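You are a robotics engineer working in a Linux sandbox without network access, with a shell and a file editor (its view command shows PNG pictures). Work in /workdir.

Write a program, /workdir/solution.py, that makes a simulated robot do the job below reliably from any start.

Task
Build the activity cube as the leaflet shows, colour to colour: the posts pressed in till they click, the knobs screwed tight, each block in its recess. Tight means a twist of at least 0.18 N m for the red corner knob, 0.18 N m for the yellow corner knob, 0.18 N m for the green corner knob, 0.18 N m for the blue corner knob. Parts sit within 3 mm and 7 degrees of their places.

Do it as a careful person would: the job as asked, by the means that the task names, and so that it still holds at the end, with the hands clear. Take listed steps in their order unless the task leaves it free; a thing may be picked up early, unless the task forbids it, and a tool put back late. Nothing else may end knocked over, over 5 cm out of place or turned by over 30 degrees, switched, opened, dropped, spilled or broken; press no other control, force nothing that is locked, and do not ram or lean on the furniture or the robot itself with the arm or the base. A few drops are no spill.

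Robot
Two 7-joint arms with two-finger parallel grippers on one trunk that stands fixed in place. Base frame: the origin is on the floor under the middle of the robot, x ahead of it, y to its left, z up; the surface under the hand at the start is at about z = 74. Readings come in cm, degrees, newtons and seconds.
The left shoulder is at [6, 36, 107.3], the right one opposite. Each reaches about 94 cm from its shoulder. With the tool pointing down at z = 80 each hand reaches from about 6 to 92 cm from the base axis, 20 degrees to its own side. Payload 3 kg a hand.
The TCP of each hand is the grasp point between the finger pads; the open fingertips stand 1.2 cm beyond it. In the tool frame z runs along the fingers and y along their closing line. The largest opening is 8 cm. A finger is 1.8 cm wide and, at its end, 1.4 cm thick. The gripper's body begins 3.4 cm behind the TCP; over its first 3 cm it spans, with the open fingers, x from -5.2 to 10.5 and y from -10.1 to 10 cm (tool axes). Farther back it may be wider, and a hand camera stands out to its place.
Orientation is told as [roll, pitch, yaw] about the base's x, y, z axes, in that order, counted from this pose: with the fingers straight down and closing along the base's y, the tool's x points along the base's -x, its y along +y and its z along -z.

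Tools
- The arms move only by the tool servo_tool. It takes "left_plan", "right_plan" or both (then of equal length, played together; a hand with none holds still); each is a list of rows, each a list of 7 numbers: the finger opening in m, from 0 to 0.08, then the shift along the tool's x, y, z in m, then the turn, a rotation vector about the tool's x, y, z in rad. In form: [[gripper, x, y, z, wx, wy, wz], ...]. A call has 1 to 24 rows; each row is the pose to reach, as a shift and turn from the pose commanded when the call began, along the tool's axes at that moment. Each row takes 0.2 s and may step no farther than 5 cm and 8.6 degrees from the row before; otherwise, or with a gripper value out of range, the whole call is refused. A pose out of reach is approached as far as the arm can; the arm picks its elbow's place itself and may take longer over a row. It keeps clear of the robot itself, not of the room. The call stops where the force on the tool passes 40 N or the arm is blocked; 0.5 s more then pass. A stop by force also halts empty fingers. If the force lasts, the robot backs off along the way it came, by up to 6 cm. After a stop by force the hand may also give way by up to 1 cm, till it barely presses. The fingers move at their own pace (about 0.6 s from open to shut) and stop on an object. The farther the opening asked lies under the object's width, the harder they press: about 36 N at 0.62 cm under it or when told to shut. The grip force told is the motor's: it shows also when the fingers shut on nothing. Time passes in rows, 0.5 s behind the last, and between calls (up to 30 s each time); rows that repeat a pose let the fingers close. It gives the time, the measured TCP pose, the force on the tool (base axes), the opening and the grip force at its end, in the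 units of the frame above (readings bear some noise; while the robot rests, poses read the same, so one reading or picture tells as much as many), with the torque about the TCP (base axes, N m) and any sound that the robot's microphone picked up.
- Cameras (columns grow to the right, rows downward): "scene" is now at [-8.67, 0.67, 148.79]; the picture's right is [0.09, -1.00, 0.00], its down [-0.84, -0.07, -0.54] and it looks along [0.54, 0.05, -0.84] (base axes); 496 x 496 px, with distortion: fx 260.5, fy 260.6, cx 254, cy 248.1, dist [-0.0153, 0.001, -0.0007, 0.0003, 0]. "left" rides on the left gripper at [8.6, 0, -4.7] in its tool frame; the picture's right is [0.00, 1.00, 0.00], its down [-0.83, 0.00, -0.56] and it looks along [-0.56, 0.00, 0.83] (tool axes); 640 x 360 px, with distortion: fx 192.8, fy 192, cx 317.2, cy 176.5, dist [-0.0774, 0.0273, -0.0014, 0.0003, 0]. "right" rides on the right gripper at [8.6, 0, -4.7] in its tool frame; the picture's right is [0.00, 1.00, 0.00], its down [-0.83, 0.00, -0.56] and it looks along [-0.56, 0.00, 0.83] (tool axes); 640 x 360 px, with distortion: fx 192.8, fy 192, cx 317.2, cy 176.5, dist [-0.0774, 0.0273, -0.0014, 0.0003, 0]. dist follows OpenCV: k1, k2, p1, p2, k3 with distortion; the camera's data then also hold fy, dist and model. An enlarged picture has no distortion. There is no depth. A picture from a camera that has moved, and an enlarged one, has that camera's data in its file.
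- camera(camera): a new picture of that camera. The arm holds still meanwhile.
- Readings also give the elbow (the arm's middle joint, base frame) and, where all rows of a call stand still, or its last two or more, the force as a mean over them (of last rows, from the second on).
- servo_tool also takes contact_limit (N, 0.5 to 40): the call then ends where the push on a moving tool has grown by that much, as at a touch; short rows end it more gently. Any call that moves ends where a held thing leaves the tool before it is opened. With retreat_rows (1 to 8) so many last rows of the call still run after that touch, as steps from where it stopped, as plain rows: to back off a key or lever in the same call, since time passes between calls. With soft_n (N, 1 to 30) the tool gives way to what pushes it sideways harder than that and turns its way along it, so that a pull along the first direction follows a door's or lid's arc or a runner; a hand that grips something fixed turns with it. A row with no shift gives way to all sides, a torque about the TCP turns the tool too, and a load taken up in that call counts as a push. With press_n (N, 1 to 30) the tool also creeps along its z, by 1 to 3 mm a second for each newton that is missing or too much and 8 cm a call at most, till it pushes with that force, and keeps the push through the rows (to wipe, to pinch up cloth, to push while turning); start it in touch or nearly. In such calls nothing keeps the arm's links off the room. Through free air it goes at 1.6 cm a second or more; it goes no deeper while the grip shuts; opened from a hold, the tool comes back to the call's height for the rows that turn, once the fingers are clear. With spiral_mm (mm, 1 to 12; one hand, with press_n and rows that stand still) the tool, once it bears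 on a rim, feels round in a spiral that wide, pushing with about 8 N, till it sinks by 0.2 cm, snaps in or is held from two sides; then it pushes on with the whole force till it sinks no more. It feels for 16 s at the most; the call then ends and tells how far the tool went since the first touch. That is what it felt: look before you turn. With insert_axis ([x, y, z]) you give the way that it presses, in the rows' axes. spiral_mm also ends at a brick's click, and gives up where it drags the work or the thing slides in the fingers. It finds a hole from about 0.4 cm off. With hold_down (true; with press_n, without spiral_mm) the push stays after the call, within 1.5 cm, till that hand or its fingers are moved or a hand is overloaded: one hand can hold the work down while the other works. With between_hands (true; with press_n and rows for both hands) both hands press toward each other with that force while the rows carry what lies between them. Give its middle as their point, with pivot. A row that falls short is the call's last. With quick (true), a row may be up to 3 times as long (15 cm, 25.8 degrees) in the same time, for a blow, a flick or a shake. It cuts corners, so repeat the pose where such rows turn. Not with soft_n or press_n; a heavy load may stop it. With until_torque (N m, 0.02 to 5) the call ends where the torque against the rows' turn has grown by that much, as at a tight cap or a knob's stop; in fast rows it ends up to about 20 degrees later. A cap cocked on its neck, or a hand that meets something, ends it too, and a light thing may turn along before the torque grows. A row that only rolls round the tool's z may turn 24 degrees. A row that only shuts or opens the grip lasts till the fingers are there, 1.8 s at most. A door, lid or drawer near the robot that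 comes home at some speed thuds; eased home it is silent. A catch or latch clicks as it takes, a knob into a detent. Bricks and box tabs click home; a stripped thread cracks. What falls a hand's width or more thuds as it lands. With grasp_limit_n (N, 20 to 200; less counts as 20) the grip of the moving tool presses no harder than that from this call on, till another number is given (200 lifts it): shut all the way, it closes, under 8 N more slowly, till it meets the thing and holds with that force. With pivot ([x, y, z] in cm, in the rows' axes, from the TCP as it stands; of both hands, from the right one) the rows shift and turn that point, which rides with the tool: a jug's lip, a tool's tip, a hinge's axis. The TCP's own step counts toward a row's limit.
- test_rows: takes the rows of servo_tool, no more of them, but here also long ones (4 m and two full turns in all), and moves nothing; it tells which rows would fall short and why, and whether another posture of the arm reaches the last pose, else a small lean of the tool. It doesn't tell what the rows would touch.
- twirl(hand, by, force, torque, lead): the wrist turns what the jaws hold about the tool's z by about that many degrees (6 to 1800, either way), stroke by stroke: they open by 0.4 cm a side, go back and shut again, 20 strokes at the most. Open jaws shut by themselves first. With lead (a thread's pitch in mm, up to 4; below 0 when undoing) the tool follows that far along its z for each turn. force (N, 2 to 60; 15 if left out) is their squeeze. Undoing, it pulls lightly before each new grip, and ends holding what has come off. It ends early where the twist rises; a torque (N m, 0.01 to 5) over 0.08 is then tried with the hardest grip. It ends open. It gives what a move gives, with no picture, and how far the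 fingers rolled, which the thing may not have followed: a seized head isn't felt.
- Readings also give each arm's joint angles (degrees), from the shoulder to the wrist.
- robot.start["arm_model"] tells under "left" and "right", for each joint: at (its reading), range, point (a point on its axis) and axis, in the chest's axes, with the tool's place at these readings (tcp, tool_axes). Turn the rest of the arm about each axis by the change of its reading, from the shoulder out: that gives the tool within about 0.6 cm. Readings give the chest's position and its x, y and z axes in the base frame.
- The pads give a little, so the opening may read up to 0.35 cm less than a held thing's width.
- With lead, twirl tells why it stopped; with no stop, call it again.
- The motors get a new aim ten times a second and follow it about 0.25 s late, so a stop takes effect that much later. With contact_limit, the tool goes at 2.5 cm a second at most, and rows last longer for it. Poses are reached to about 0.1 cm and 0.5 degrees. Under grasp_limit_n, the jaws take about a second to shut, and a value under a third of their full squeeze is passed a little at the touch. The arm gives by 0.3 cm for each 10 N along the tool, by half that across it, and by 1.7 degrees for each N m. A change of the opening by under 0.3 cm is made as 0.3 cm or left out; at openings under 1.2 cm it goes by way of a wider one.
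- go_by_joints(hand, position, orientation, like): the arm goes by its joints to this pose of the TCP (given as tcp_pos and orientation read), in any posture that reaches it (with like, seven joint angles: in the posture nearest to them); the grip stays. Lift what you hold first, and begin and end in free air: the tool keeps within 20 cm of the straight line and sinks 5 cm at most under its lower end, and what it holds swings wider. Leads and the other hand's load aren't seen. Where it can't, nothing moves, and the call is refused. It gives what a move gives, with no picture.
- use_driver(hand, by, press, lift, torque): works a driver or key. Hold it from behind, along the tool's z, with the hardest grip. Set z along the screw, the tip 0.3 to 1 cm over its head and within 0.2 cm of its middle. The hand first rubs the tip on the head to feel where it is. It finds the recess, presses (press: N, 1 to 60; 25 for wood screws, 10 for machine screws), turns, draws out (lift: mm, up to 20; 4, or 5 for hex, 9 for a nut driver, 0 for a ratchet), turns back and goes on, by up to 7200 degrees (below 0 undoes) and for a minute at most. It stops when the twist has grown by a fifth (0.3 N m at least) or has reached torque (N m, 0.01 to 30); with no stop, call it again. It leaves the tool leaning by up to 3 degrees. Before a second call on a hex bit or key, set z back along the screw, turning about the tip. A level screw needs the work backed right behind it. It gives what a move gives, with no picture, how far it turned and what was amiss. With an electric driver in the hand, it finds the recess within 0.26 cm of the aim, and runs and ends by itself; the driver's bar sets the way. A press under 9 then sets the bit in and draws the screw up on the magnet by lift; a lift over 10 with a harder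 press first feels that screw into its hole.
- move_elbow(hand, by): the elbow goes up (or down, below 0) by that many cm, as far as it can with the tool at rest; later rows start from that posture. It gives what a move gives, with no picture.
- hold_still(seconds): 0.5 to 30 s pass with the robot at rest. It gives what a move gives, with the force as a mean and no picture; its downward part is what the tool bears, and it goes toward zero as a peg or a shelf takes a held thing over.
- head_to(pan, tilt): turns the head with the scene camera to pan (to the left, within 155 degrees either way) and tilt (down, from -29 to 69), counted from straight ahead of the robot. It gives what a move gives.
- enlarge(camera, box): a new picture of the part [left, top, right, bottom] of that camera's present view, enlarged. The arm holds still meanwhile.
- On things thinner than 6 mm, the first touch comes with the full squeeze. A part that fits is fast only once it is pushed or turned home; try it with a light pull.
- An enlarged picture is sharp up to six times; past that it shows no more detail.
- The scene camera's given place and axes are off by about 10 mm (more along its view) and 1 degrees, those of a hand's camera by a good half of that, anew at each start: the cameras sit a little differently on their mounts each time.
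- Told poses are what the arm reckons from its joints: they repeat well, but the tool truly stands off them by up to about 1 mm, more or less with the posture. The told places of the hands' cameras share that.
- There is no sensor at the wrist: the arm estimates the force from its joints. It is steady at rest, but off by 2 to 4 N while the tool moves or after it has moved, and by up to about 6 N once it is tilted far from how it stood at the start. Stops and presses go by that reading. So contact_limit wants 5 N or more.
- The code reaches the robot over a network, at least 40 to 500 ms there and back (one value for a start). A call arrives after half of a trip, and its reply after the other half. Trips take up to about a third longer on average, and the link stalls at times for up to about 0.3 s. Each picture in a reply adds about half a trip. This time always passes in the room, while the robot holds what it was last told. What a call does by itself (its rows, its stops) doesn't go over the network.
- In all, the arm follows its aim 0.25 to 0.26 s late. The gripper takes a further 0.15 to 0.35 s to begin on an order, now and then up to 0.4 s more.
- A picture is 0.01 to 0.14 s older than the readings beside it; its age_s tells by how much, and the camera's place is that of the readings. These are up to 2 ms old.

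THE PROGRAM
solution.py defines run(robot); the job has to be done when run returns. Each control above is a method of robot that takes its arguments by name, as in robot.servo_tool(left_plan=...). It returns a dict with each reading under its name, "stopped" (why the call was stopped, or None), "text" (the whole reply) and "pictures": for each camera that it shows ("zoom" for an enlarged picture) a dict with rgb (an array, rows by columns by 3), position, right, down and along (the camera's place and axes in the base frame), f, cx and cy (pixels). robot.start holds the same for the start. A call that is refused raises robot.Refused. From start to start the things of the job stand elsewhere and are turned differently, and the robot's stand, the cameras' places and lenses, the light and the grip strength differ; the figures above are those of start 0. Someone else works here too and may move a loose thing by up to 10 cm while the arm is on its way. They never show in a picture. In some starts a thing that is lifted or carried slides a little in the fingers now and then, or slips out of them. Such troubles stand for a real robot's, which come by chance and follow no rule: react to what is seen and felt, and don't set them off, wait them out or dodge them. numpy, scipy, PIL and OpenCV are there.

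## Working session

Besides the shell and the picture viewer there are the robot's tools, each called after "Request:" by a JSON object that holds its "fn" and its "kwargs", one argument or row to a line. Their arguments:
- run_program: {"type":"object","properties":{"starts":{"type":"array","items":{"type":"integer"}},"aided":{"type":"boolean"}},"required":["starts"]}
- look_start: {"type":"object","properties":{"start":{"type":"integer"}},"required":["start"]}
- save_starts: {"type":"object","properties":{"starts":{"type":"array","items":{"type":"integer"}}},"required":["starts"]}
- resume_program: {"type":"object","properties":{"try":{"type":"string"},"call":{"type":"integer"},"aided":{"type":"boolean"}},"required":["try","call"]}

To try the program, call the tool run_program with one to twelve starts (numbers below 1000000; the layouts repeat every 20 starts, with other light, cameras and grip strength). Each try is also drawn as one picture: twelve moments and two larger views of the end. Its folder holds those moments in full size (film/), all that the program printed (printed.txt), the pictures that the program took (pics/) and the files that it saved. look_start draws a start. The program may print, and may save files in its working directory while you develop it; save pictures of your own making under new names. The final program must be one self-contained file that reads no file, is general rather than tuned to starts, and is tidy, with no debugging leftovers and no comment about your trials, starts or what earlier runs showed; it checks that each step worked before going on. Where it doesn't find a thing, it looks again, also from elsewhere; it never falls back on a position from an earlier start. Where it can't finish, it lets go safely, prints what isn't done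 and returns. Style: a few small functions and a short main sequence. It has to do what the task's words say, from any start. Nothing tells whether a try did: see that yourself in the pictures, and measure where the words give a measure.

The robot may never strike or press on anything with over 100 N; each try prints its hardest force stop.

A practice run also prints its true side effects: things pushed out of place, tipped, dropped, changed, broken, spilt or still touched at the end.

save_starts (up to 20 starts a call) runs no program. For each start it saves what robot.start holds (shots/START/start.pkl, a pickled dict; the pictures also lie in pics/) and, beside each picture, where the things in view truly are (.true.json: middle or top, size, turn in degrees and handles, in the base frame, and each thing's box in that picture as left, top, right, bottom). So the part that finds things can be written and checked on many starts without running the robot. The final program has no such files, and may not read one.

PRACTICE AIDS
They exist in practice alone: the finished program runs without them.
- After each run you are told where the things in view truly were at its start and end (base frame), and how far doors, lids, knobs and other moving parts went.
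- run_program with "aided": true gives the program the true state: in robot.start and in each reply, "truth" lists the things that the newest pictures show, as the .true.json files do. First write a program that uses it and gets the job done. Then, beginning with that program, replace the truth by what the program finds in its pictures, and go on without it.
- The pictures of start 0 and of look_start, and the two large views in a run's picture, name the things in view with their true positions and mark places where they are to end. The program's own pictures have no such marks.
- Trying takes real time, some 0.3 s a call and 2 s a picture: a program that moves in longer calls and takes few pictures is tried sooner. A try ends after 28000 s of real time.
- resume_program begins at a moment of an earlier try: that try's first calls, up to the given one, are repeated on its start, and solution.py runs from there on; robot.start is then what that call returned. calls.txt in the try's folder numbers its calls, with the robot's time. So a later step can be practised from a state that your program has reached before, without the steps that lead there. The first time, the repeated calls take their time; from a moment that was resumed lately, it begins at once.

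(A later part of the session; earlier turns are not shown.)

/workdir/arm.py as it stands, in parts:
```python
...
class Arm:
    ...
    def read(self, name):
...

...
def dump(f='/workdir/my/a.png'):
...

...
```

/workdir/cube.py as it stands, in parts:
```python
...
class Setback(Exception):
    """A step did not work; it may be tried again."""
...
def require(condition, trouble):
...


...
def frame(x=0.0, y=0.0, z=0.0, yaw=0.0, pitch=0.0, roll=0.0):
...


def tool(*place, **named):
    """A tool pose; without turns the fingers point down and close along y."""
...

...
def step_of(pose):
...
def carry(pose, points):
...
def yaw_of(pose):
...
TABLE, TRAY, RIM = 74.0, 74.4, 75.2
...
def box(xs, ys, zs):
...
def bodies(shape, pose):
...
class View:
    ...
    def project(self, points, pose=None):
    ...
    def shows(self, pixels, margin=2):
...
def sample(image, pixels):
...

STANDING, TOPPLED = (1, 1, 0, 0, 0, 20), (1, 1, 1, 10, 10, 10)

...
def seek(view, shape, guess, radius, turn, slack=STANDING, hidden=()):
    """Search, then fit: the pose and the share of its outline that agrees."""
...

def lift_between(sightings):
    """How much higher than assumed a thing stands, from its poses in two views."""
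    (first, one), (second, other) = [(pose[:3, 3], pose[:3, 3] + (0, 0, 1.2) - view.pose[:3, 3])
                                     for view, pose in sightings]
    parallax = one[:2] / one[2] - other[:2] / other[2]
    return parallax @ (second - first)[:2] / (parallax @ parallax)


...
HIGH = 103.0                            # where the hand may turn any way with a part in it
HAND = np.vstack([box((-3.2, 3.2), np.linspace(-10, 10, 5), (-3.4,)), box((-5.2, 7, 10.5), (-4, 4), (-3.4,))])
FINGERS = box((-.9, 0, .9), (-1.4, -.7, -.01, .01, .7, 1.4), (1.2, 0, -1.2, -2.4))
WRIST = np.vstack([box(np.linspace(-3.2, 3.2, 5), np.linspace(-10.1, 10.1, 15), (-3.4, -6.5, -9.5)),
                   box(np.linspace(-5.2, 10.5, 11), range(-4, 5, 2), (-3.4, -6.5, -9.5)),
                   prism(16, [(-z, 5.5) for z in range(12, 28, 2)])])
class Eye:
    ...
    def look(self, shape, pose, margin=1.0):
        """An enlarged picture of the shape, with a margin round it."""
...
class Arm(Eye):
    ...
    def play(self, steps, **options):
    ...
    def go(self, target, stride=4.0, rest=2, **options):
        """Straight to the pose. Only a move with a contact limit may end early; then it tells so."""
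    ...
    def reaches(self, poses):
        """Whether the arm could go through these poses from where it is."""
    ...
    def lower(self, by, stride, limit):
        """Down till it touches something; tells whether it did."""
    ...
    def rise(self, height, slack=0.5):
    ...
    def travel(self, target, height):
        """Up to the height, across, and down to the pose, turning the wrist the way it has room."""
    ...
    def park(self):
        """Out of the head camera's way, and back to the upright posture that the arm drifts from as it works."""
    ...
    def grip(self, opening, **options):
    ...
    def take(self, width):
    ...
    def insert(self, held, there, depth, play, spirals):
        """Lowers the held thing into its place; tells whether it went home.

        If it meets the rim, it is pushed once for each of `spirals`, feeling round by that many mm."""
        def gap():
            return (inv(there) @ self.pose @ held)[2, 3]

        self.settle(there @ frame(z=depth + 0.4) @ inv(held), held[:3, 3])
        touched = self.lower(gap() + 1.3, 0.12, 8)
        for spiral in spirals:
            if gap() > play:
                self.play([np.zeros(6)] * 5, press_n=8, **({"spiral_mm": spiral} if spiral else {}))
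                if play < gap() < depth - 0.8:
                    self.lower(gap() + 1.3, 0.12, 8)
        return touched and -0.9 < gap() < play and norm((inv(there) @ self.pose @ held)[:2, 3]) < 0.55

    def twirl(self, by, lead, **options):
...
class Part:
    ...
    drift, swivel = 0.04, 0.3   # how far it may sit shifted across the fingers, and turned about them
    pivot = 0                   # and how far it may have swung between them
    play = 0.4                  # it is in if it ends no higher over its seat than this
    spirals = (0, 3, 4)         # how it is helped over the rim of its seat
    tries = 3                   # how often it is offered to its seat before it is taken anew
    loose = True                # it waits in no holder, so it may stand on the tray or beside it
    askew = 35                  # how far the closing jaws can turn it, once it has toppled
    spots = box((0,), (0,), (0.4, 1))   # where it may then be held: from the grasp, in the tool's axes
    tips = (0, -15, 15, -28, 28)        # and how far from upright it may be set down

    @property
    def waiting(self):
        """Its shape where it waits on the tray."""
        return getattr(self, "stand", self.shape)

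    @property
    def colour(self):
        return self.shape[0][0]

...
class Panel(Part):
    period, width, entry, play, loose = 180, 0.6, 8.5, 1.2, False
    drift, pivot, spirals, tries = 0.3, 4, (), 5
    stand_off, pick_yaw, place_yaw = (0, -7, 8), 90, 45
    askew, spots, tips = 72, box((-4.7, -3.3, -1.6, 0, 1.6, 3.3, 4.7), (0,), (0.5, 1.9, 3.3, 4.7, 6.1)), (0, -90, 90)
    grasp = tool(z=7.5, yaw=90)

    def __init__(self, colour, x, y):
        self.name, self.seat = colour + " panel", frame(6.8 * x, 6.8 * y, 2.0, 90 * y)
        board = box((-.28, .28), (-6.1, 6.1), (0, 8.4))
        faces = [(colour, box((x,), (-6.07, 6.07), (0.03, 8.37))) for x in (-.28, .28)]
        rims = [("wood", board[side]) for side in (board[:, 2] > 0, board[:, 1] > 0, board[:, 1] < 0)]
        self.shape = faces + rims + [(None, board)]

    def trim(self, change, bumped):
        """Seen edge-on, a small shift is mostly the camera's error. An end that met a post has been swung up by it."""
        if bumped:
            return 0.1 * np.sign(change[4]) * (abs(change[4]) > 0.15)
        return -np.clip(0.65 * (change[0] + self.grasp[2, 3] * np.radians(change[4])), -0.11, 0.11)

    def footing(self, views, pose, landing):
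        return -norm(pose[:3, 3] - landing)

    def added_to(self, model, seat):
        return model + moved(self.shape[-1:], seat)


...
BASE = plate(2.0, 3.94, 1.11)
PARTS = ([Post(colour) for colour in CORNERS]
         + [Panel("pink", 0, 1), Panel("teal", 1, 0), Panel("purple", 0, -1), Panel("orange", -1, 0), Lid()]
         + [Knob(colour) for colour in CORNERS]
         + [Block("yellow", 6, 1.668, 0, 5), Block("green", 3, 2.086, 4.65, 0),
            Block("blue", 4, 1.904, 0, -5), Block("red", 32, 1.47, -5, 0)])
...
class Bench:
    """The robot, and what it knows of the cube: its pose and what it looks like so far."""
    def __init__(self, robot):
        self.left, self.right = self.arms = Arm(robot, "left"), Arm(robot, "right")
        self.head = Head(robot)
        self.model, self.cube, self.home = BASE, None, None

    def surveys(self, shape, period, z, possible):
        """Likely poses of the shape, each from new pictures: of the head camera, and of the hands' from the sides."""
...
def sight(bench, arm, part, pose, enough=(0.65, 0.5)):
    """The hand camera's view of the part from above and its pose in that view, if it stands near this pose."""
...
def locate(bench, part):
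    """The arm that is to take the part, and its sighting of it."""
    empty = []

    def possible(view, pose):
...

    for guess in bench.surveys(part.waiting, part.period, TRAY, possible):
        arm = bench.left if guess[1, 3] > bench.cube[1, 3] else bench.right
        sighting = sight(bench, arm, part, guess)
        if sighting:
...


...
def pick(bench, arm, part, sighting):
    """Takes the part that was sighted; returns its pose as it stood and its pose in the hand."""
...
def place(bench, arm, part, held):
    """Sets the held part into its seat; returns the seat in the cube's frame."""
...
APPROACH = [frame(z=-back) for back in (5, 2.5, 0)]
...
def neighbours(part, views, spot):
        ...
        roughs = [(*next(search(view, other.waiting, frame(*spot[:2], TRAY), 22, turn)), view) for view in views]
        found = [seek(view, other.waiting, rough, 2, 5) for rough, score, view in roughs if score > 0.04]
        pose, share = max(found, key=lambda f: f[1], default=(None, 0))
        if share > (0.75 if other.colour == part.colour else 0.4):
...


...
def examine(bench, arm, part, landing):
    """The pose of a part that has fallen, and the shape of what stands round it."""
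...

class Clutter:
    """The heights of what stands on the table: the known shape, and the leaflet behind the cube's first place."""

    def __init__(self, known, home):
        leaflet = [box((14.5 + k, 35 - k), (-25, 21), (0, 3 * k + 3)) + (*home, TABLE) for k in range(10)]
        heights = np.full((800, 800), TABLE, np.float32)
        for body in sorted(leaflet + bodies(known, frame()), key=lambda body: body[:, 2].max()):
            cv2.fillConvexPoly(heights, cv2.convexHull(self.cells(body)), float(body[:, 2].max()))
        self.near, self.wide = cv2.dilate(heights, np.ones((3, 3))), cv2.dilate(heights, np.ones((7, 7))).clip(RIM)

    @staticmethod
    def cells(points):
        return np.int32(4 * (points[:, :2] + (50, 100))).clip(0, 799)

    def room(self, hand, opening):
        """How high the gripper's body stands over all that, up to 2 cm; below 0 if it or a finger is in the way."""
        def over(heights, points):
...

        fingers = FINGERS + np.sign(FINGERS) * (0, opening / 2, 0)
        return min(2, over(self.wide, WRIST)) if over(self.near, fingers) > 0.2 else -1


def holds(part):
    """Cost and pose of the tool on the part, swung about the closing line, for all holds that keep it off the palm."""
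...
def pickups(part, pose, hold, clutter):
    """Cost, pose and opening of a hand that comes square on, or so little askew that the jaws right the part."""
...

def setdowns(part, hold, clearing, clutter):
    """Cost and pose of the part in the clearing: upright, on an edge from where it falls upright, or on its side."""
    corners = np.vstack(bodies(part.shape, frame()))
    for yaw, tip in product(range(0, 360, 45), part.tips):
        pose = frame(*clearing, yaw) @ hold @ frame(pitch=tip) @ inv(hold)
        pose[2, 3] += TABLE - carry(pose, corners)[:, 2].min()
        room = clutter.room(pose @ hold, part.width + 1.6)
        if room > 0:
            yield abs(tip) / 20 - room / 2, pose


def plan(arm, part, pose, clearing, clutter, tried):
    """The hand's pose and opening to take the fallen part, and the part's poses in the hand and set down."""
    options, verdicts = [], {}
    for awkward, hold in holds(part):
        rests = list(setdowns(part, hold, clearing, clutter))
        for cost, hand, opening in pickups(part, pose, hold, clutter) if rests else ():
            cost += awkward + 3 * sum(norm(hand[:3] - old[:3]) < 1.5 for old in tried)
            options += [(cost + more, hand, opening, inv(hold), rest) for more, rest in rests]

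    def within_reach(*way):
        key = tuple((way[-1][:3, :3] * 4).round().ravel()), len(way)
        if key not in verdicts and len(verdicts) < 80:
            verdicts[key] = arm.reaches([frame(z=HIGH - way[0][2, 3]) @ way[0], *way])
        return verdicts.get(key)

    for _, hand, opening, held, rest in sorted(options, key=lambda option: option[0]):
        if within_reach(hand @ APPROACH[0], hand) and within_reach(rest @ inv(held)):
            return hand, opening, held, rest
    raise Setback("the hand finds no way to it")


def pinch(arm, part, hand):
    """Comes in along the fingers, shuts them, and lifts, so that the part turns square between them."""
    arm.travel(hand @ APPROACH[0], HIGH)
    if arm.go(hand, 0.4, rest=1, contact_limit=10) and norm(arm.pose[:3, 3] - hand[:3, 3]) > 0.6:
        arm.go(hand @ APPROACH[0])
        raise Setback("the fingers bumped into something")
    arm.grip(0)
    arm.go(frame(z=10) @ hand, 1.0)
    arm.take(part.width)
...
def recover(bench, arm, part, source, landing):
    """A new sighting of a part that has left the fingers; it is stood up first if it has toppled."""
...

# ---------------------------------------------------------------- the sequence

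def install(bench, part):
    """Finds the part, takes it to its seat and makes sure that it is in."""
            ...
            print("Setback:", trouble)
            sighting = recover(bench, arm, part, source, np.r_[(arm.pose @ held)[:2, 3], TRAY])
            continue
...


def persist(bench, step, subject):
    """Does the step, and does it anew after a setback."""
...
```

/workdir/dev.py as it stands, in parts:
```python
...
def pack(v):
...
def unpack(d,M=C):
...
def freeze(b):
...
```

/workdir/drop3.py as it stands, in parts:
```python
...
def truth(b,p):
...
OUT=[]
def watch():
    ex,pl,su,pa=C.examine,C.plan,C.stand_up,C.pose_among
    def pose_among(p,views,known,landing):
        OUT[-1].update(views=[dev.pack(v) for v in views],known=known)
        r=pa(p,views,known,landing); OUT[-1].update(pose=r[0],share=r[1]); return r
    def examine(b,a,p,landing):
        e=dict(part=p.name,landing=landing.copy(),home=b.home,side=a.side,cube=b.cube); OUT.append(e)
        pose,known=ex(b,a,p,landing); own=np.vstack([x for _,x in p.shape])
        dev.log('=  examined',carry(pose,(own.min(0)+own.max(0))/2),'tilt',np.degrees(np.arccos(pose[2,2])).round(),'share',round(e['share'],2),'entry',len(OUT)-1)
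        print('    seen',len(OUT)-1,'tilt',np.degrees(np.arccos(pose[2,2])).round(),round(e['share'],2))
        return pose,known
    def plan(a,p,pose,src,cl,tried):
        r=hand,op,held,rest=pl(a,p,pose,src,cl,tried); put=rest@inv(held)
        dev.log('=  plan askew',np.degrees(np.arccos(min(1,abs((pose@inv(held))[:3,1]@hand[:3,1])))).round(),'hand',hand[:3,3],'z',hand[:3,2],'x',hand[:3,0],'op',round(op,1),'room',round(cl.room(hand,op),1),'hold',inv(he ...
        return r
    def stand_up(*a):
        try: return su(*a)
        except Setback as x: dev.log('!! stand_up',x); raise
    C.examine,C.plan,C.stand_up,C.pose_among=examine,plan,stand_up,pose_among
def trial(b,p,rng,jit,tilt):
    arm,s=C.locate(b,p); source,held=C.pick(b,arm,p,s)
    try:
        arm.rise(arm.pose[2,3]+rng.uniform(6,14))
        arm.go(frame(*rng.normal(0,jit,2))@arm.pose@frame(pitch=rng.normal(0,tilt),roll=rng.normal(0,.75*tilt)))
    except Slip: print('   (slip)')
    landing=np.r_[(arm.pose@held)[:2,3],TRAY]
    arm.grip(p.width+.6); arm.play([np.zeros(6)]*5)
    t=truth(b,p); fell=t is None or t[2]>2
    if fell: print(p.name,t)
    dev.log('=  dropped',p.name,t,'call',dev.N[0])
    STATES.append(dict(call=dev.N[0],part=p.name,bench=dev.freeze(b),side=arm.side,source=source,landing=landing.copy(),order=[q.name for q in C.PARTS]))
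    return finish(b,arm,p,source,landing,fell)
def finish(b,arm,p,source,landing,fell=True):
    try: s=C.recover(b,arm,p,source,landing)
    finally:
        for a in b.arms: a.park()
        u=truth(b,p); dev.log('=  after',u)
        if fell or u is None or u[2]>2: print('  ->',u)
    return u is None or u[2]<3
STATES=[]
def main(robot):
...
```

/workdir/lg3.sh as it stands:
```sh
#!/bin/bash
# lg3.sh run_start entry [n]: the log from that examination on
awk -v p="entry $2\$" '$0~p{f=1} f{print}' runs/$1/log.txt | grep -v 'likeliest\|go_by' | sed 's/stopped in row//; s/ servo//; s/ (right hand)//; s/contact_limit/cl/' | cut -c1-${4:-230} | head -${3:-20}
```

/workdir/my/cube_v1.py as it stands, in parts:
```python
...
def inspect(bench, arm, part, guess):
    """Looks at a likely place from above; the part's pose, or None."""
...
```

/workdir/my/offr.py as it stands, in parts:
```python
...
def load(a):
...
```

View /workdir/my/a.png

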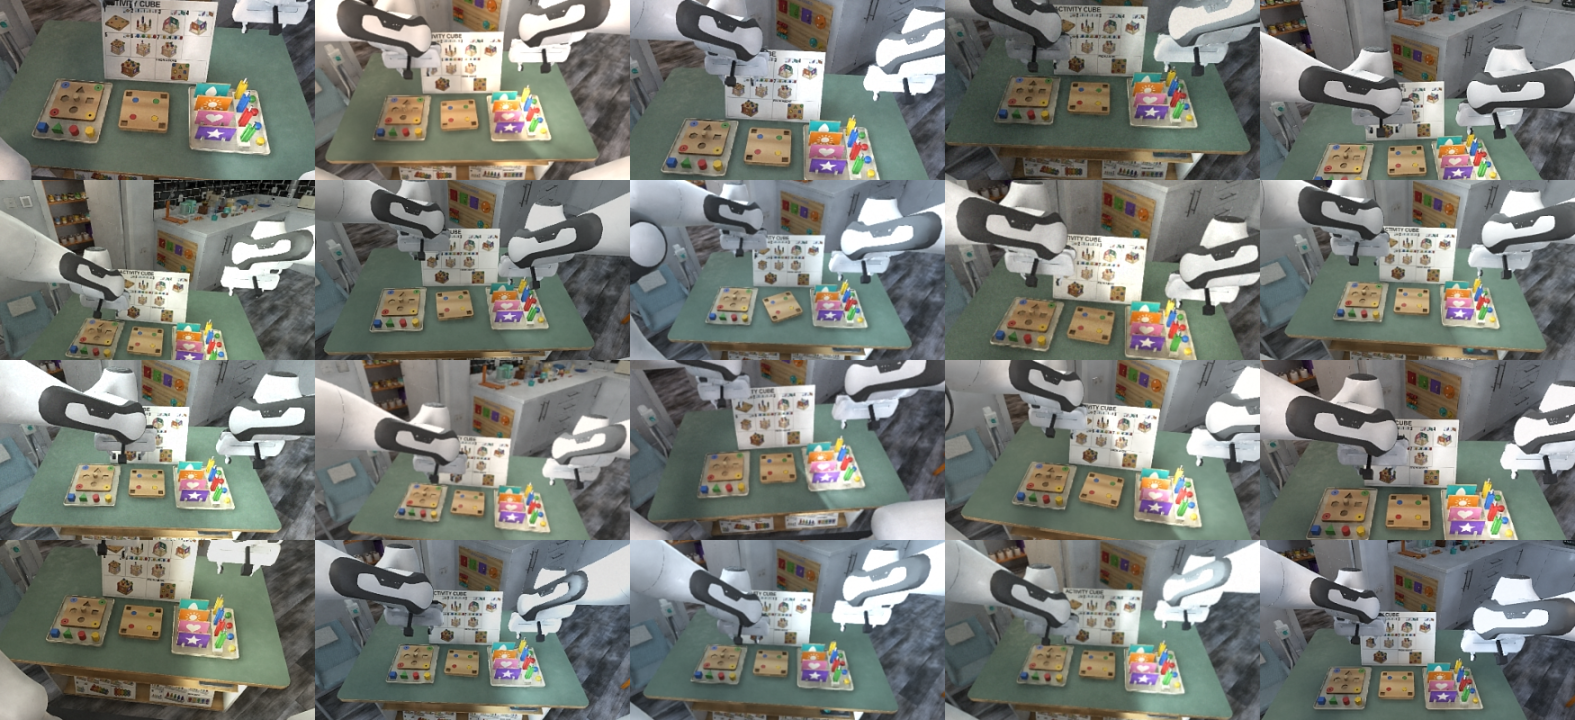

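```bash
cd /workdir && cp cube.py my/cube_v7a.py && python - <<'EOF'
s=open('cube.py').read()
def rep(a,b,n=1):
    global s
    assert s.count(a)==n,(a,s.count(a)); s=s.replace(a,b)
rep('''        for spiral in spirals:
            if gap() > play:
''','''        for spiral in spirals:
            if gap() > play and not self.clicked:
''')
rep('''        return touched and -0.9 < gap() < play and norm((inv(there) @ self.pose @ held)[:2, 3]) < 0.55
''','''        aside = norm((inv(there) @ self.pose @ held)[:2, 3])
        return self.clicked or touched and -0.9 < gap() < play and aside < 0.55
''')
rep('''FINGERS = box((-.9, 0, .9), (-1.4, -.7, -.01, .01, .7, 1.4), (1.2, 0, -1.2, -2.4))
''','''JAWS = box((-.9, 0, .9), np.linspace(-1, 1, 15), (1.2, 0, -1.2, -2.4))     # y: in halves of their outer width
''')
rep('''        fingers = FINGERS + np.sign(FINGERS) * (0, opening / 2, 0)
        return min(2, over(self.wide, WRIST)) if over(self.near, fingers) > 0.2 else -1
''','''        return min(2, over(self.wide, WRIST)) if over(self.near, JAWS * (1, opening / 2 + 1.4, 1)) > 0.2 else -1
''')
rep('''below 0 if it or a finger is in the way."""''','''below 0 if something is in its way."""''')
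rep('''    tips = (0, -15, 15, -28, 28)        # and how far from upright it may be set down
''','''    tips = (0, -15, 15, -28, 28)        # and how far from upright it may be set down
    berth = []                  # the bodies that may stand round the place where it waits
''')
rep('''    grasp = tool(z=7.5, yaw=90)
''','''    grasp = tool(z=7.5, yaw=90)
    berth = [box((6.2 * slot - 1.2, 6.2 * slot + 1.2), (2.6 * side, 4 * side), (0, 2.6))
             for slot in range(-3, 4) for side in (-1, 1)] + [box((-23, 23), (-19, 19), (0, 0.7))]
''')
rep('''def lift_between(sightings):''','''def bare_spot(view, near):
    """The place close to this one where the view shows the most plain table all round."""
    line = np.arange(-18, 18.1, 0.25)
    grid = np.stack([*np.meshgrid(line + near[0], line + near[1]), np.full((len(line),) * 2, TABLE)], -1)
    pixels, away = view.project(grid)[0], norm(grid[..., :2] - near[:2], axis=2)
    top = np.log(cv2.GaussianBlur(sample(view.rgb, pixels), (0, 0), 1.5) + 10)
    top -= 0.8 * top.mean(2, keepdims=True)
    plain = view.shows(pixels) & (norm(top - np.median(top[away < 7], axis=0), axis=2) < 0.1)
    room = cv2.distanceTransform(np.pad(np.uint8(plain), 1), cv2.DIST_L2, 5)[1:-1, 1:-1] / 4
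    return grid.reshape(-1, 3)[(np.minimum(room, 9) - 0.2 * away).argmax()]


def lift_between(sightings):''')
rep('''        self.model, self.cube, self.home = BASE, None, None
''','''        self.model, self.cube, self.home = BASE, None, None
        self.levels = dict.fromkeys(PARTS, TRAY)        # the height of what each part stands on
''')
rep("bench.surveys(part.waiting, part.period, TRAY, possible)","bench.surveys(part.waiting, part.period, bench.levels[part], possible)")
rep('''        found = [seek(view, other.waiting, rough, 2, 5) for rough, score, view in roughs if score > 0.04]
''','''        found = [seek(view, other.waiting, rough, 2, 5, LEANING) for rough, score, view in roughs if score > 0.04]
''')
rep("STANDING, TOPPLED = (1, 1, 0, 0, 0, 20), (1, 1, 1, 10, 10, 10)","STANDING, LEANING, TOPPLED = (1, 1, 0, 0, 0, 20), (1, 1, 0, 0, 3, 20), (1, 1, 1, 10, 10, 10)")
a=s.index('class Clutter:'); b=s.index('    @staticmethod\n    def cells')
s=s[:a]+'''class Clutter:
    """The heights of what stands on the table: these bodies, and the leaflet behind the cube's first place."""

    def __init__(self, known, home):
        leaflet = [box((14.5 + k, 35 - k), (-25, 21), (0, 3 * k + 3)) + (*home, TABLE) for k in range(10)]
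        heights = np.full((800, 800), TABLE, np.float32)
        for body in sorted(leaflet + known, key=lambda body: body[:, 2].max()):
            cv2.fillConvexPoly(heights, cv2.convexHull(self.cells(body)), float(body[:, 2].max()))
        self.near, self.wide = cv2.dilate(heights, np.ones((3, 3))), cv2.dilate(heights, np.ones((7, 7))).clip(RIM)

'''+s[b:]
a=s.index('def setdowns('); b=s.index('# ---------------------------------------------------------------- the sequence')
s=s[:a]+'''def setdowns(part, hold, clearing, clutter):
    """Cost and pose of the part in the clearing: upright, on an edge from where it falls upright, or on its side."""
    corners = np.vstack(bodies(part.shape, frame()))
    for yaw, tip in product(range(0, 360, 45), part.tips):
        pose = frame(*clearing, yaw) @ hold @ frame(pitch=tip) @ inv(hold)
        pose[:3, 3] += clearing - np.r_[carry(pose, corners).mean(0)[:2], carry(pose, corners)[:, 2].min()]
        room = clutter.room(pose @ hold, part.width + 1.6)
        if room > 0:
            yield abs(tip) / 20 - room / 2, pose


def pinch(arm, part, hand):
    """Comes in along the fingers, shuts them, and lifts, so that the part turns square between them."""
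    arm.travel(frame(z=6) @ hand @ APPROACH[0], HIGH)
    for target, stride in ((hand @ APPROACH[0], 0.5), (hand, 0.3)):
        if arm.go(target, stride, rest=1, contact_limit=10) and norm(arm.pose[:3, 3] - target[:3, 3]) > 0.6:
            arm.go(arm.pose @ APPROACH[1])
            raise Setback("the fingers bumped into something")
    arm.grip(0)
    arm.go(frame(z=10) @ hand, 1.0)
    arm.take(part.width)


class Rescue:
    """Gets a part back on its foot that was taken from `source` and left the fingers over `landing`."""

    def __init__(self, bench, arm, part, source, landing):
        self.bench, self.arm, self.part, self.source, self.landing = bench, arm, part, source, landing
        self.station = tool(48, 28 * arm.sign, HIGH, arm.easy_yaw)
        self.clearing = np.r_[bench.home + (-4, 52 * arm.sign), TABLE]
        self.tried = []

    def plan(self, pose, known):
        """The hand's pose and opening to take the fallen part, and the part's poses in the hand and set down."""
        arm, part, home, options, verdicts = self.arm, self.part, self.bench.home, [], {}
        clutter = Clutter(bodies(known, frame()) + [carry(self.source, body) for body in part.berth], home)
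        trays = Clutter([box((-14, 20), (-40, 40), (0, 13)) + (*home, TABLE)], home)
        for awkward, hold in holds(part):
            rests = list(setdowns(part, hold, self.clearing, trays))
            for cost, hand, opening in pickups(part, pose, hold, clutter) if rests else ():
                cost += awkward + 3 * sum(norm(hand[:3] - old[:3]) < 1.5 for old in self.tried)
                options += [(cost + more, hand, opening, inv(hold), rest) for more, rest in rests]

        def within_reach(*way):
            key = tuple((way[-1][:3, :3] * 4).round().ravel()), len(way)
            if key not in verdicts and len(verdicts) < 80:
                verdicts[key] = arm.reaches([frame(z=HIGH - way[0][2, 3]) @ way[0], *way])
            return verdicts.get(key)

        arm.travel(self.station, HIGH)
        for _, hand, opening, held, rest in sorted(options, key=lambda option: option[0]):
            if within_reach(hand @ APPROACH[0], hand) and within_reach(rest @ inv(held)):
                self.tried.append(hand)
                return hand, opening, held, rest
        raise Setback("the hand finds no way to it")

    def set_down(self, held, pose):
        """Puts the held part on bare table in or near this pose and lets it settle; returns where it stands."""
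        arm = self.arm
        try:
            arm.travel(self.station, HIGH)
            arm.travel(tool(*self.clearing[:2] - (5, 17 * arm.sign), HIGH), HIGH)
            view = arm.look([(None, box((-14, 14), (-14, 14), (0,)))], frame(*self.clearing))
            pose = frame(*bare_spot(view, self.clearing) - self.clearing) @ pose
            arm.travel(self.station, HIGH)
            arm.travel(frame(z=4) @ pose @ inv(held), HIGH)
            arm.lower(7, 0.25, 7)
        finally:
            self.landing = np.r_[(arm.pose @ held)[:2, 3], TRAY]
        for gap in (0.7, 1.6):
            arm.grip(self.part.width + gap)
        arm.rise(HIGH)
        arm.go(self.station)
        return frame(z=TABLE - pose[2, 3]) @ pose

    def sighting(self):
        """A new sighting of the part, which is stood up first if it has toppled."""
        bench, arm, part = self.bench, self.arm, self.part
        sighting = sight(bench, arm, part, self.source, (0.72,))
        for _ in range(5):
            if sighting:
                break
            pose, known = examine(bench, arm, part, self.landing)
            if pose[2, 2] < 0.998:
                hand, arm.opening, held, rest = self.plan(pose, known)
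                try:
                    pinch(arm, part, hand)
                    pose = self.set_down(held, rest)
                except Setback as trouble:
                    print("Setback:", trouble)
                    arm.grip(min(8.0, arm.width + 1.4))
                    continue
            sighting = pose[2, 2] > 0.8 and sight(bench, arm, part, frame(*pose[:3, 3], yaw_of(pose)))
        require(sighting, "it cannot be stood up")
        bench.levels[part] = sighting[1][2, 3]
        return sighting


'''+s[b:]
rep("sighting = recover(bench, arm, part, source, np.r_[(arm.pose @ held)[:2, 3], TRAY])","sighting = Rescue(bench, arm, part, source, np.r_[(arm.pose @ held)[:2, 3], TRAY]).sighting()")
open('cube.py','w').write(s)
EOF
cat > my/bare.py <<'EOF'
import sys,pickle,glob; sys.path.insert(0,'/workdir')
import numpy as np,cv2,cube as C,dev
from cube import *
import inspect
src=inspect.getsource(C.bare_spot).replace('    return grid','    DBG.append((sample(view.rgb,pixels),plain,room,(np.minimum(room, 9) - 0.2 * away).argmax()))\n    return grid'); DBG=[]; exec(src)
ims=[]
for run,i in (('036_start6',1),('036_start10',3),('036_start0',3),('036_start7',0),('036_start9',0),('036_start3',10),('036_start4',6),('036_start2',15)):
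    e=pickle.load(open(f'runs/{run}/fallen.pkl','rb'))[i]; sg=1 if e['side']=='left' else -1
    for v in e['views'][1:4]:
        near=np.r_[e['home']+(-4,52*sg),74]; p=bare_spot(dev.unpack(v),near); top,plain,room,k=DBG[-1]
        im=np.uint8(top.clip(0,255))[:,:,::-1].copy(); im[~plain,2]=255; r,c=divmod(k,len(im)); cv2.circle(im,(int(c),int(r)),int(room[r,c]*4),(255,255,255),1); ims.append(im)
cv2.imwrite('my/a.png',np.vstack([np.hstack(ims[i:i+6]) for i in range(0,24,6)]))
EOF
python my/bare.py
```

```text
(no output)
```

View /workdir/my/a.png

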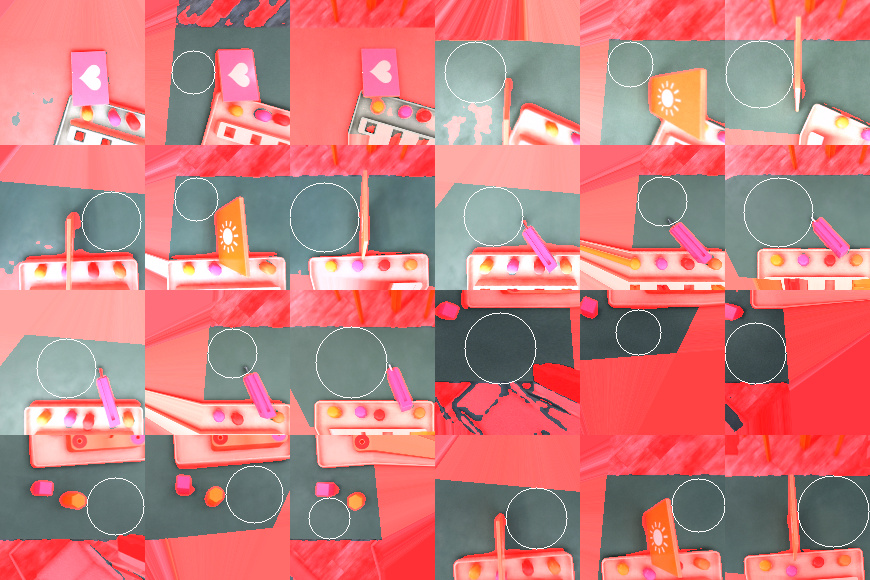

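```bash
cd /workdir && python - <<'EOF'
s=open('drop3.py').read()
a=s.index('def watch():'); 
s=s[:a]+'''def watch():
    ex,pl,pa,bs=C.examine,Rescue.plan,C.pose_among,C.bare_spot
    def pose_among(p,views,known,landing):
        OUT[-1].update(views=[dev.pack(v) for v in views],known=known)
        r=pa(p,views,known,landing); OUT[-1].update(pose=r[0],share=r[1]); return r
    def examine(b,a,p,landing):
        e=dict(part=p.name,landing=landing.copy(),home=b.home,side=a.side,cube=b.cube,source=SRC[0]); OUT.append(e)
        pose,known=ex(b,a,p,landing); own=np.vstack([x for _,x in p.shape])
        dev.log('=  examined',carry(pose,(own.min(0)+own.max(0))/2),'tilt',np.degrees(np.arccos(pose[2,2])).round(),'share',round(e['share'],2),'entry',len(OUT)-1)
        print('    seen',len(OUT)-1,'tilt',np.degrees(np.arccos(pose[2,2])).round(),round(e['share'],2))
        return pose,known
    def plan(self,pose,known):
        r=hand,op,held,rest=pl(self,pose,known); put=rest@inv(held); ask=np.degrees(np.arccos(min(1,abs((pose@inv(held))[:3,1]@hand[:3,1])))).round()
        OUT[-1].update(hand=hand,op=op,call=dev.N[0]); print('      askew',ask,'tip',rest[2,2].round(2))
        dev.log('=  plan askew',ask,'hand',hand[:3,3],'z',hand[:3,2],'x',hand[:3,0],'op',round(op,1),'hold',inv(held)[:3,3],inv(held)[:3,2],'| put',put[:3,3],'z',put[:3,2],'x',put[:3,0],'tip',rest[2,2].round(2),'call',dev.N[0])
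        return r
    def bare_spot(v,near):
        r=bs(v,near); OUT[-1]['bare']=dev.pack(v),near; dev.log('=  bare',r-near); return r
    C.examine,Rescue.plan,C.pose_among,C.bare_spot=examine,plan,pose_among,bare_spot
SRC=[None]
def trial(b,p,rng,jit,tilt):
    arm,s=C.locate(b,p)
    for k in range(4):
        source,held=C.pick(b,arm,p,s); SRC[0]=source
        try:
            arm.rise(arm.pose[2,3]+rng.uniform(6,14))
            arm.go(frame(*rng.normal(0,jit,2))@arm.pose@frame(pitch=rng.normal(0,tilt),roll=rng.normal(0,.75*tilt)))
        except Slip: print('   (slip)')
        landing=np.r_[(arm.pose@held)[:2,3],TRAY]
        arm.grip(p.width+.6); arm.play([np.zeros(6)]*5)
        t=truth(b,p); dev.log('=  dropped',p.name,t,'call',dev.N[0])
        if t is None and p.name!='blue post' or t and t[2]>2: print(p.name,t)
        STATES.append(dict(call=dev.N[0],part=p.name,bench=dev.freeze(b),side=arm.side,source=source,landing=landing.copy(),order=[q.name for q in C.PARTS]))
        n=len(OUT); s=Rescue(b,arm,p,source,landing).sighting()
        if len(OUT)>n: break
    for a in b.arms: a.park()
    u=truth(b,p); dev.log('=  after',u); print('  ->',p.name,u)
STATES=[]
def main(robot):
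    watch(); b=Bench(robot)
    persist(b,b.calibrate,b.right); persist(b,b.calibrate,b.left); persist(b,b.draw_near,b.left)
    rng=np.random.default_rng(int(abs(robot.start['right_tcp_pos'][0]*1000+robot.start['left_tcp_pos'][1]*77))+SALT)
    first=FIRST[rng.integers(len(FIRST))]; print('first',first)
    try:
        for i,p in enumerate(C.PARTS[:min(8,first+3)]):
            if i>=first: trial(b,p,rng,*((.45,3) if i<4 else (.7,3)))
            persist(b,lambda q:C.install(b,q),p)
            if i>=first: print('  installed')
    except Setback as x: print('END',p.name,str(x)[:60],truth(b,p))
    except Exception: print(traceback.format_exc()[-400:])
    finally: pickle.dump(OUT,open('fallen.pkl','wb')); pickle.dump(STATES,open('drops.pkl','wb'))
FIRST=[1,4,5,6,7]; SALT=0
def run(robot): dev.run(robot,main)
'''
open('drop3.py','w').write(s)
EOF
python - <<'EOF'
import pickle,numpy as np,sys
sys.path.insert(0,'/workdir'); import drop3
for s in range(20):
    st=pickle.load(open(f'/workdir/shots/{s}/start.pkl','rb'))
    rng=np.random.default_rng(int(abs(st['right_tcp_pos'][0]*1000+st['left_tcp_pos'][1]*77)))
    print(s,drop3.FIRST[rng.integers(5)],end='; ')
EOF
cat > my/offr.py <<'EOF'
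import sys,pickle,glob,time; sys.path.insert(0,'/workdir')
import numpy as np, cube as C, dev
from cube import *
np.set_printoptions(precision=1)
class Fake:
    sign=-1; easy_yaw=50
    def reaches(s,w): return True
    def travel(s,*a): pass
def load(a):
    run,i=a.split(':'); r,s=run.split('_'); d=f'runs/{int(r):03d}_start{s}'
    e=pickle.load(open(d+'/fallen.pkl','rb'))[int(i)]
    if 'source' not in e: e['source']=[x for x in pickle.load(open(d+'/drops.pkl','rb')) if x['part']==e['part']][0]['source']
    return e
def offplan(e,tried=()):
    p=[q for q in PARTS if q.name==e['part']][0]; b=Fake(); b.home=e['home']; a=Fake(); a.sign=1 if e['side']=='left' else -1
    r=Rescue(b,a,p,e['source'],e['landing']); r.tried=list(tried); return r.plan(e['pose'],e['known'])
if __name__=='__main__':
  for a in sys.argv[1:]:
    e=load(a); pose=e['pose']; t0=time.time()
    try:
        hand,op,held,rest=offplan(e); put=rest@inv(held)
        print(a,e['part'],'tilt',int(np.degrees(np.arccos(pose[2,2]))),'askew',np.degrees(np.arccos(min(1,abs((pose@inv(held))[:3,1]@hand[:3,1])))).round(),'hand',hand[:3,3],'z',hand[:3,2],'x',hand[:3,0],'op',round(op,1),'| hold',inv(held)[:3,3],inv(held)[:3,2],'tip',rest[2,2].round(1),round(time.time()-t0),'s')
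    except Setback as x: print(a,e['part'],int(np.degrees(np.arccos(pose[2,2]))),x,round(time.time()-t0))
EOF
echo; python my/offr.py 36_1:0 36_1:1 36_1:4 36_1:6 36_1:11 36_2:0 36_2:5 36_2:10 36_6:0 36_6:5 36_6:10 36_10:0 36_10:2 36_0:0 36_0:2 36_7:1 36_9:1
```

```text
0 6; 1 5; 2 4; 3 7; 4 6; 5 6; 6 4; 7 1; 8 7; 9 1; 10 4; 11 5; 12 7; 13 4; 14 1; 15 6; 16 1; 17 6; 18 7; 19 1; Traceback (most recent call last):
  File "/workdir/my/offr.py", line 19, in <module>
    e=load(a); pose=e['pose']; t0=time.time()
  File "/workdir/my/offr.py", line 12, in load
    if 'source' not in e: e['source']=[x for x in pickle.load(open(d+'/drops.pkl','rb')) if x['part']==e['part']][0]['source']
                                      ~~~~~~~~~~~~~~~~~~~~~~~~~~~~~~~~~~~~~~~~~~~~~~~~~~~~~~~~~~~~~~~~~~~~~~~~~~~^^^
IndexError: list index out of range
```

```bash
cd /workdir && python my/offr.py 36_1:1 36_1:4 36_1:6 36_1:11 36_2:0 36_2:5 36_2:10 36_6:0 36_6:5 36_6:10 36_10:0 36_10:2 36_0:0 36_0:2 36_7:1 36_9:1
```

```text
36_1:1 pink panel tilt 48 askew 54.0 hand [ 46.8 -25.   80.9] z [ 0.2  0.6 -0.8] x [-1.   0.3 -0.1] op 5.1 | hold [-0.  -4.7  5.6] [ 0.   0.8 -0.6] tip 1.0 6 s
36_1:4 pink panel 90 the hand finds no way to it 5
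36_1:6 teal panel 105 the hand finds no way to it 6
36_1:11 orange panel tilt 56 askew 50.0 hand [ 62.2 -21.6  79. ] z [ 0.   0.5 -0.9] x [0.5 0.7 0.4] op 4.2 | hold [0.  5.2 7.4] [-0.  -0.8 -0.6] tip 1.0 7 s
36_2:0 pink panel tilt 48 askew 50.0 hand [ 55.2 -20.1  81.1] z [-0.1  0.5 -0.9] x [0.9 0.4 0.2] op 4.1 | hold [-0.  -5.2  6. ] [ 0.   0.8 -0.6] tip 1.0 6 s
36_2:5 teal panel tilt 113 askew 58.0 hand [64.3 -8.9 77.8] z [ 0.3 -0.  -0.9] x [-0.6 -0.7 -0.2] op 5.3 | hold [-0.  -4.9  0.8] [0.  0.3 0.9] tip 0.0 5 s
36_2:10 purple panel tilt 84 askew 60.0 hand [ 50.9 -13.2  78.4] z [-0.4 -0.1 -0.9] x [-0.1  1.  -0. ] op 5.1 | hold [-0. -0.  7.] [ 0.   0.2 -1. ] tip 1.0 5 s
36_6:0 pink panel tilt 34 askew 60.0 hand [ 58.8 -20.2  79.6] z [ 0.1 -0.5 -0.8] x [ 1.  -0.1  0.2] op 6.0 | hold [0.  4.7 5.6] [-0.  -0.9 -0.5] tip 1.0 6 s
36_6:5 teal panel tilt 34 askew 10.0 hand [ 65.4 -17.5  81.2] z [ 0.4 -0.3 -0.8] x [-0.  -0.9  0.3] op 2.3 | hold [0.  4.7 7. ] [-0.  -0.5 -0.9] tip 1.0 7 s
36_6:10 purple panel tilt 89 askew 72.0 hand [ 57.3 -30.   78.1] z [-0.3  0.2 -0.9] x [-0.9 -0.3  0.2] op 6.8 | hold [0.  4.7 2.8] [-0.  -1.  -0.2] tip 0.0 5 s
36_10:0 pink panel tilt 47 askew 67.0 hand [ 63.  -15.6  82.2] z [ 0.  -0.4 -0.9] x [ 1.  -0.1  0.1] op 7.0 | hold [0.  4.7 7. ] [-0.  -0.9 -0.5] tip 1.0 6 s
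36_10:2 orange panel tilt 123 askew 34.0 hand [ 72.  -24.1  78.9] z [ 0.3  0.4 -0.9] x [ 0.8 -0.6 -0. ] op 3.5 | hold [-0.  -4.9  0.8] [0.  0.3 0.9] tip 0.0 6 s
36_0:0 pink panel tilt 34 askew 67.0 hand [ 36.5 -21.9  80.1] z [-0.2  0.4 -0.9] x [-1.   0.1  0.3] op 6.4 | hold [-0.  -5.2  5.9] [ 0.   0.9 -0.5] tip 1.0 6 s
36_0:2 orange panel tilt 24 askew 0.0 hand [ 42.6 -22.8  82.9] z [ 0.3  0.7 -0.7] x [-0.3  0.7  0.6] op 1.8 | hold [-0.  -4.7  7. ] [ 0.   0.6 -0.8] tip 1.0 11 s
36_7:1 yellow post tilt 17 askew 0.0 hand [ 68.6 -33.9  83.8] z [-0.4  0.1 -0.9] x [ 0.9  0.1 -0.4] op 3.4 | hold [-0.   0.   8.7] [ 0.6  0.  -0.8] tip 1.0 4 s
36_9:1 yellow post tilt 89 askew 20.0 hand [ 68.9 -30.2  77.7] z [-0.   0.3 -0.9] x [ 1.   0.1 -0. ] op 4.0 | hold [0.6 0.  5.1] [-1. -0. -0.] tip 0.0 2 s
```

```bash
cd /workdir && ./lg3.sh 036_start10 0 9 200 | tail -7; for s in 13 14 15 16 17 18; do grep -a -A1 "=  examined" runs/035_start$s/log.txt | grep -a examined | grep -a -E "tilt (4[0-9]|3[0-9])\." | sed "s/^/$s/"; done;  grep -a -h "=  plan" runs/035_start1[3-8]/log.txt | grep -a -v "op 3\.[0-9] \|op 4.[0-2] " | cut -c1-150 | head; python - <<'EOF'
import sys; sys.path.insert(0,'/workdir/my'); sys.path.insert(0,'/workdir')
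from offr import *
for a in ('36_10:0','36_1:1','36_2:0','36_6:0','36_0:0'):
    e=load(a); p=[q for q in PARTS if q.name==e['part']][0]; pose=e['pose']
    cl=Clutter(bodies(e['known'],frame())+[carry(e['source'],b) for b in p.berth],e['home']); R=[]
    for aw,hold in holds(p):
        for c,hand,op in pickups(p,pose,hold,cl):
            R.append((np.degrees(np.arccos(min(1,abs((pose@hold)[:3,1]@hand[:3,1])))).round(),round(min(cl.room(hand@s,op) for s in APPROACH),1),round(op,1),hold[:3,3].round(1),hand[:3,2].round(1),hand[:3,1].round(1)))
    print(a,len(R),step_of(pose)[:3],[ (c,step_of(frame(*b.mean(0)))[:3]) for c,b in e['known'] if c in('purple','orange','teal')][::2])
    for r in sorted(R,key=lambda r:(r[0],-r[1]))[:2]: print('   ',*r)
EOF
```

```text
 356   r  [48.05, -27.95, 102.95] [0.1, -0.1, 49.6] F [1.0, 0.9, -0.2] w 8.0  
 356 =  plan askew 43.0 hand [ 63.31 -14.58  81.71] z [-0.15 -0.04 -0.99] x [ 0.35 -0.94 -0.01] op 4.3 room 1.1 hold [0.  4.7 7. ] [-0.   -0.17 -0.98] | put [ 58.65 -42.49  81.  ] z [-0.   -0.17 -0.98
 365   r  [63.94, -14.37, 102.96] [9.0, -0.3, 110.9] F [-1.1, -0.9, 1.2] w 4.3  
 367   r  [64.09, -14.26, 86.62] [8.8, -0.7, 110.2] F [0.3, 0.9, 0.0] w 4.3  
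 371 . r {'cl': 10} [63.35, -14.52, 81.75] [8.7, -0.7, 110.2] F [0.5, 0.0, 0.8] w 4.3  
 373   r  [63.3, -14.47, 82.32] [9.9, -0.3, 109.6] F [-3.6, 1.1, 11.8] w 2.08  
 376   r  [63.14, -14.76, 91.11] [7.5, -0.4, 111.3] F [-1.0, 0.7, -0.5] w 0.61  
13 657 =  examined [ 55.23 -24.2   80.55] tilt 36.0 4 entry 4
131371 =  examined [ 57.86 -20.18  80.31] tilt 39.0 4 entry 8
131903 =  examined [ 54.78 -13.95  79.63] tilt 48.0 4 entry 11
14 141 =  examined [ 57.94 -28.17  80.54] tilt 35.0 4 entry 0
14 983 =  examined [ 62.2  -20.23  79.67] tilt 48.0 4 entry 9
141099 =  examined [ 61.54 -20.2   79.68] tilt 48.0 4 entry 11
15 907 =  examined [ 51.85 -11.12  79.61] tilt 49.0 4 entry 6
16 798 =  examined [ 58.32 -27.66  80.31] tilt 38.0 4 entry 7
16 923 =  examined [ 58.46 -27.64  80.31] tilt 39.0 4 entry 8
161244 =  examined [ 61.65 -18.93  79.65] tilt 48.0 4 entry 10
17 192 =  examined [ 64.6  -21.4   80.35] tilt 38.0 4 entry 0
18 140 =  examined [ 59.77 -24.58  80.58] tilt 44.0 4 entry 0
18 951 =  examined [ 57.6  -14.91  79.68] tilt 48.0 4 entry 13
1912 =  plan askew 40.0 hand [ 56.77 -16.53  81.49] z [-0.14  0.   -0.99] x [ 0.04  1.   -0.  ] op 4.7 room 1.0 | put [ 51.84 -15.33  81.4 ] z [ 0.  0
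 992 =  plan askew 10.0 hand [ 63.64 -25.17  81.54] z [-0.61  0.08 -0.79] x [-0.13 -0.99 -0.  ] op 2.5 room 2 | put [ 58.85 -23.71  81.4 ] z [ 0.  0. 
1108 =  plan askew 10.0 hand [ 63.   -25.13  81.54] z [-0.58  0.25 -0.78] x [0.25 0.96 0.12] op 2.5 room 2 | put [ 58.85 -23.71  81.4 ] z [ 0.02  0.17
 145 =  plan askew 18.0 hand [ 61.97 -40.68  76.74] z [ 0.17  0.13 -0.98] x [-0.26 -0.95 -0.17] op 4.7 room 2 | put [ 64.64 -31.86  83.1 ] z [ 0.    0
1252 =  plan askew 40.0 hand [ 63.94 -14.32  81.53] z [-0.13 -0.13 -0.98] x [ 0.09 -0.99  0.12] op 4.7 room 1.2 | put [ 58.97 -14.19  81.4 ] z [-0.01 
 149 =  plan askew 30.0 hand [ 59.23 -22.46  82.95] z [-0.1  -0.2  -0.97] x [-0.99  0.08  0.09] op 5.7 room 1.2 | put [ 61.09 -28.14  83.66] z [-0.   
36_10:0 90 [ 58.2 -19.3  76.9] [('teal', array([ 70.5, -21.3,  78.6])), ('purple', array([ 52. , -21.3,  78.6])), ('orange', array([ 64.7, -21.3,  78.6]))]
    52.0 0.6 4.3 [-0.  -5.3  4.3] [ 0.3  0.6 -0.7] [ 0.3 -0.8 -0.5]
    52.0 0.4 5.5 [0.  4.8 6.2] [ 0. -0. -1.] [-0.9 -0.4 -0. ]
36_1:1 134 [ 50.7 -20.4  76.9] [('teal', array([ 62.6, -20.2,  78.6])), ('purple', array([ 44. , -20.5,  78.6])), ('orange', array([ 56.4, -20.3,  78.6]))]
    50.0 0.8 4.2 [-0.  -5.2  4.5] [-0.   0.6 -0.8] [0.3 0.8 0.5]
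    50.0 0.4 4.2 [-0.  -5.2  4.5] [-0.   0.6 -0.8] [-0.3 -0.8 -0.5]
36_2:0 169 [ 51.  -15.2  76.8] [('teal', array([ 63.3, -14.2,  78.6])), ('purple', array([ 44.8, -14.2,  78.6])), ('orange', array([ 57.5, -14.2,  78.6]))]
    36.0 0.1 3.6 [-0.  -4.7  5.6] [-0.4  0.5 -0.8] [-0.5  0.6  0.6]
    40.0 0.1 3.8 [-0.  -5.2  4.5] [ 0.1  0.7 -0.7] [ 0.8 -0.6 -0.4]
36_6:0 5 [ 55.9 -24.5  74.5] [('teal', array([ 66.8, -24.9,  78.6])), ('purple', array([ 48.3, -24.9,  78.6])), ('orange', array([ 60.9, -24.9,  78.6]))]
    60.0 0.2 6.0 [0.  4.7 5.6] [ 0.1 -0.5 -0.8] [-0.3 -0.8  0.5]
    67.0 0.7 6.9 [0.  5.2 5.9] [-0.  -0.6 -0.8] [ 0.   0.8 -0.6]
36_0:0 7 [ 39.3 -17.8  74.6] [('teal', array([ 52.6, -17.7,  78.6])), ('purple', array([ 33.7, -17.7,  78.6])), ('orange', array([ 46.4, -17.7,  78.6]))]
    67.0 1.0 6.6 [-0.  -4.7  5.6] [-0.5  0.5 -0.7] [0.2 0.9 0.4]
    67.0 0.6 6.4 [-0.  -5.2  5.9] [-0.2  0.4 -0.9] [0.2 0.9 0.4]
```

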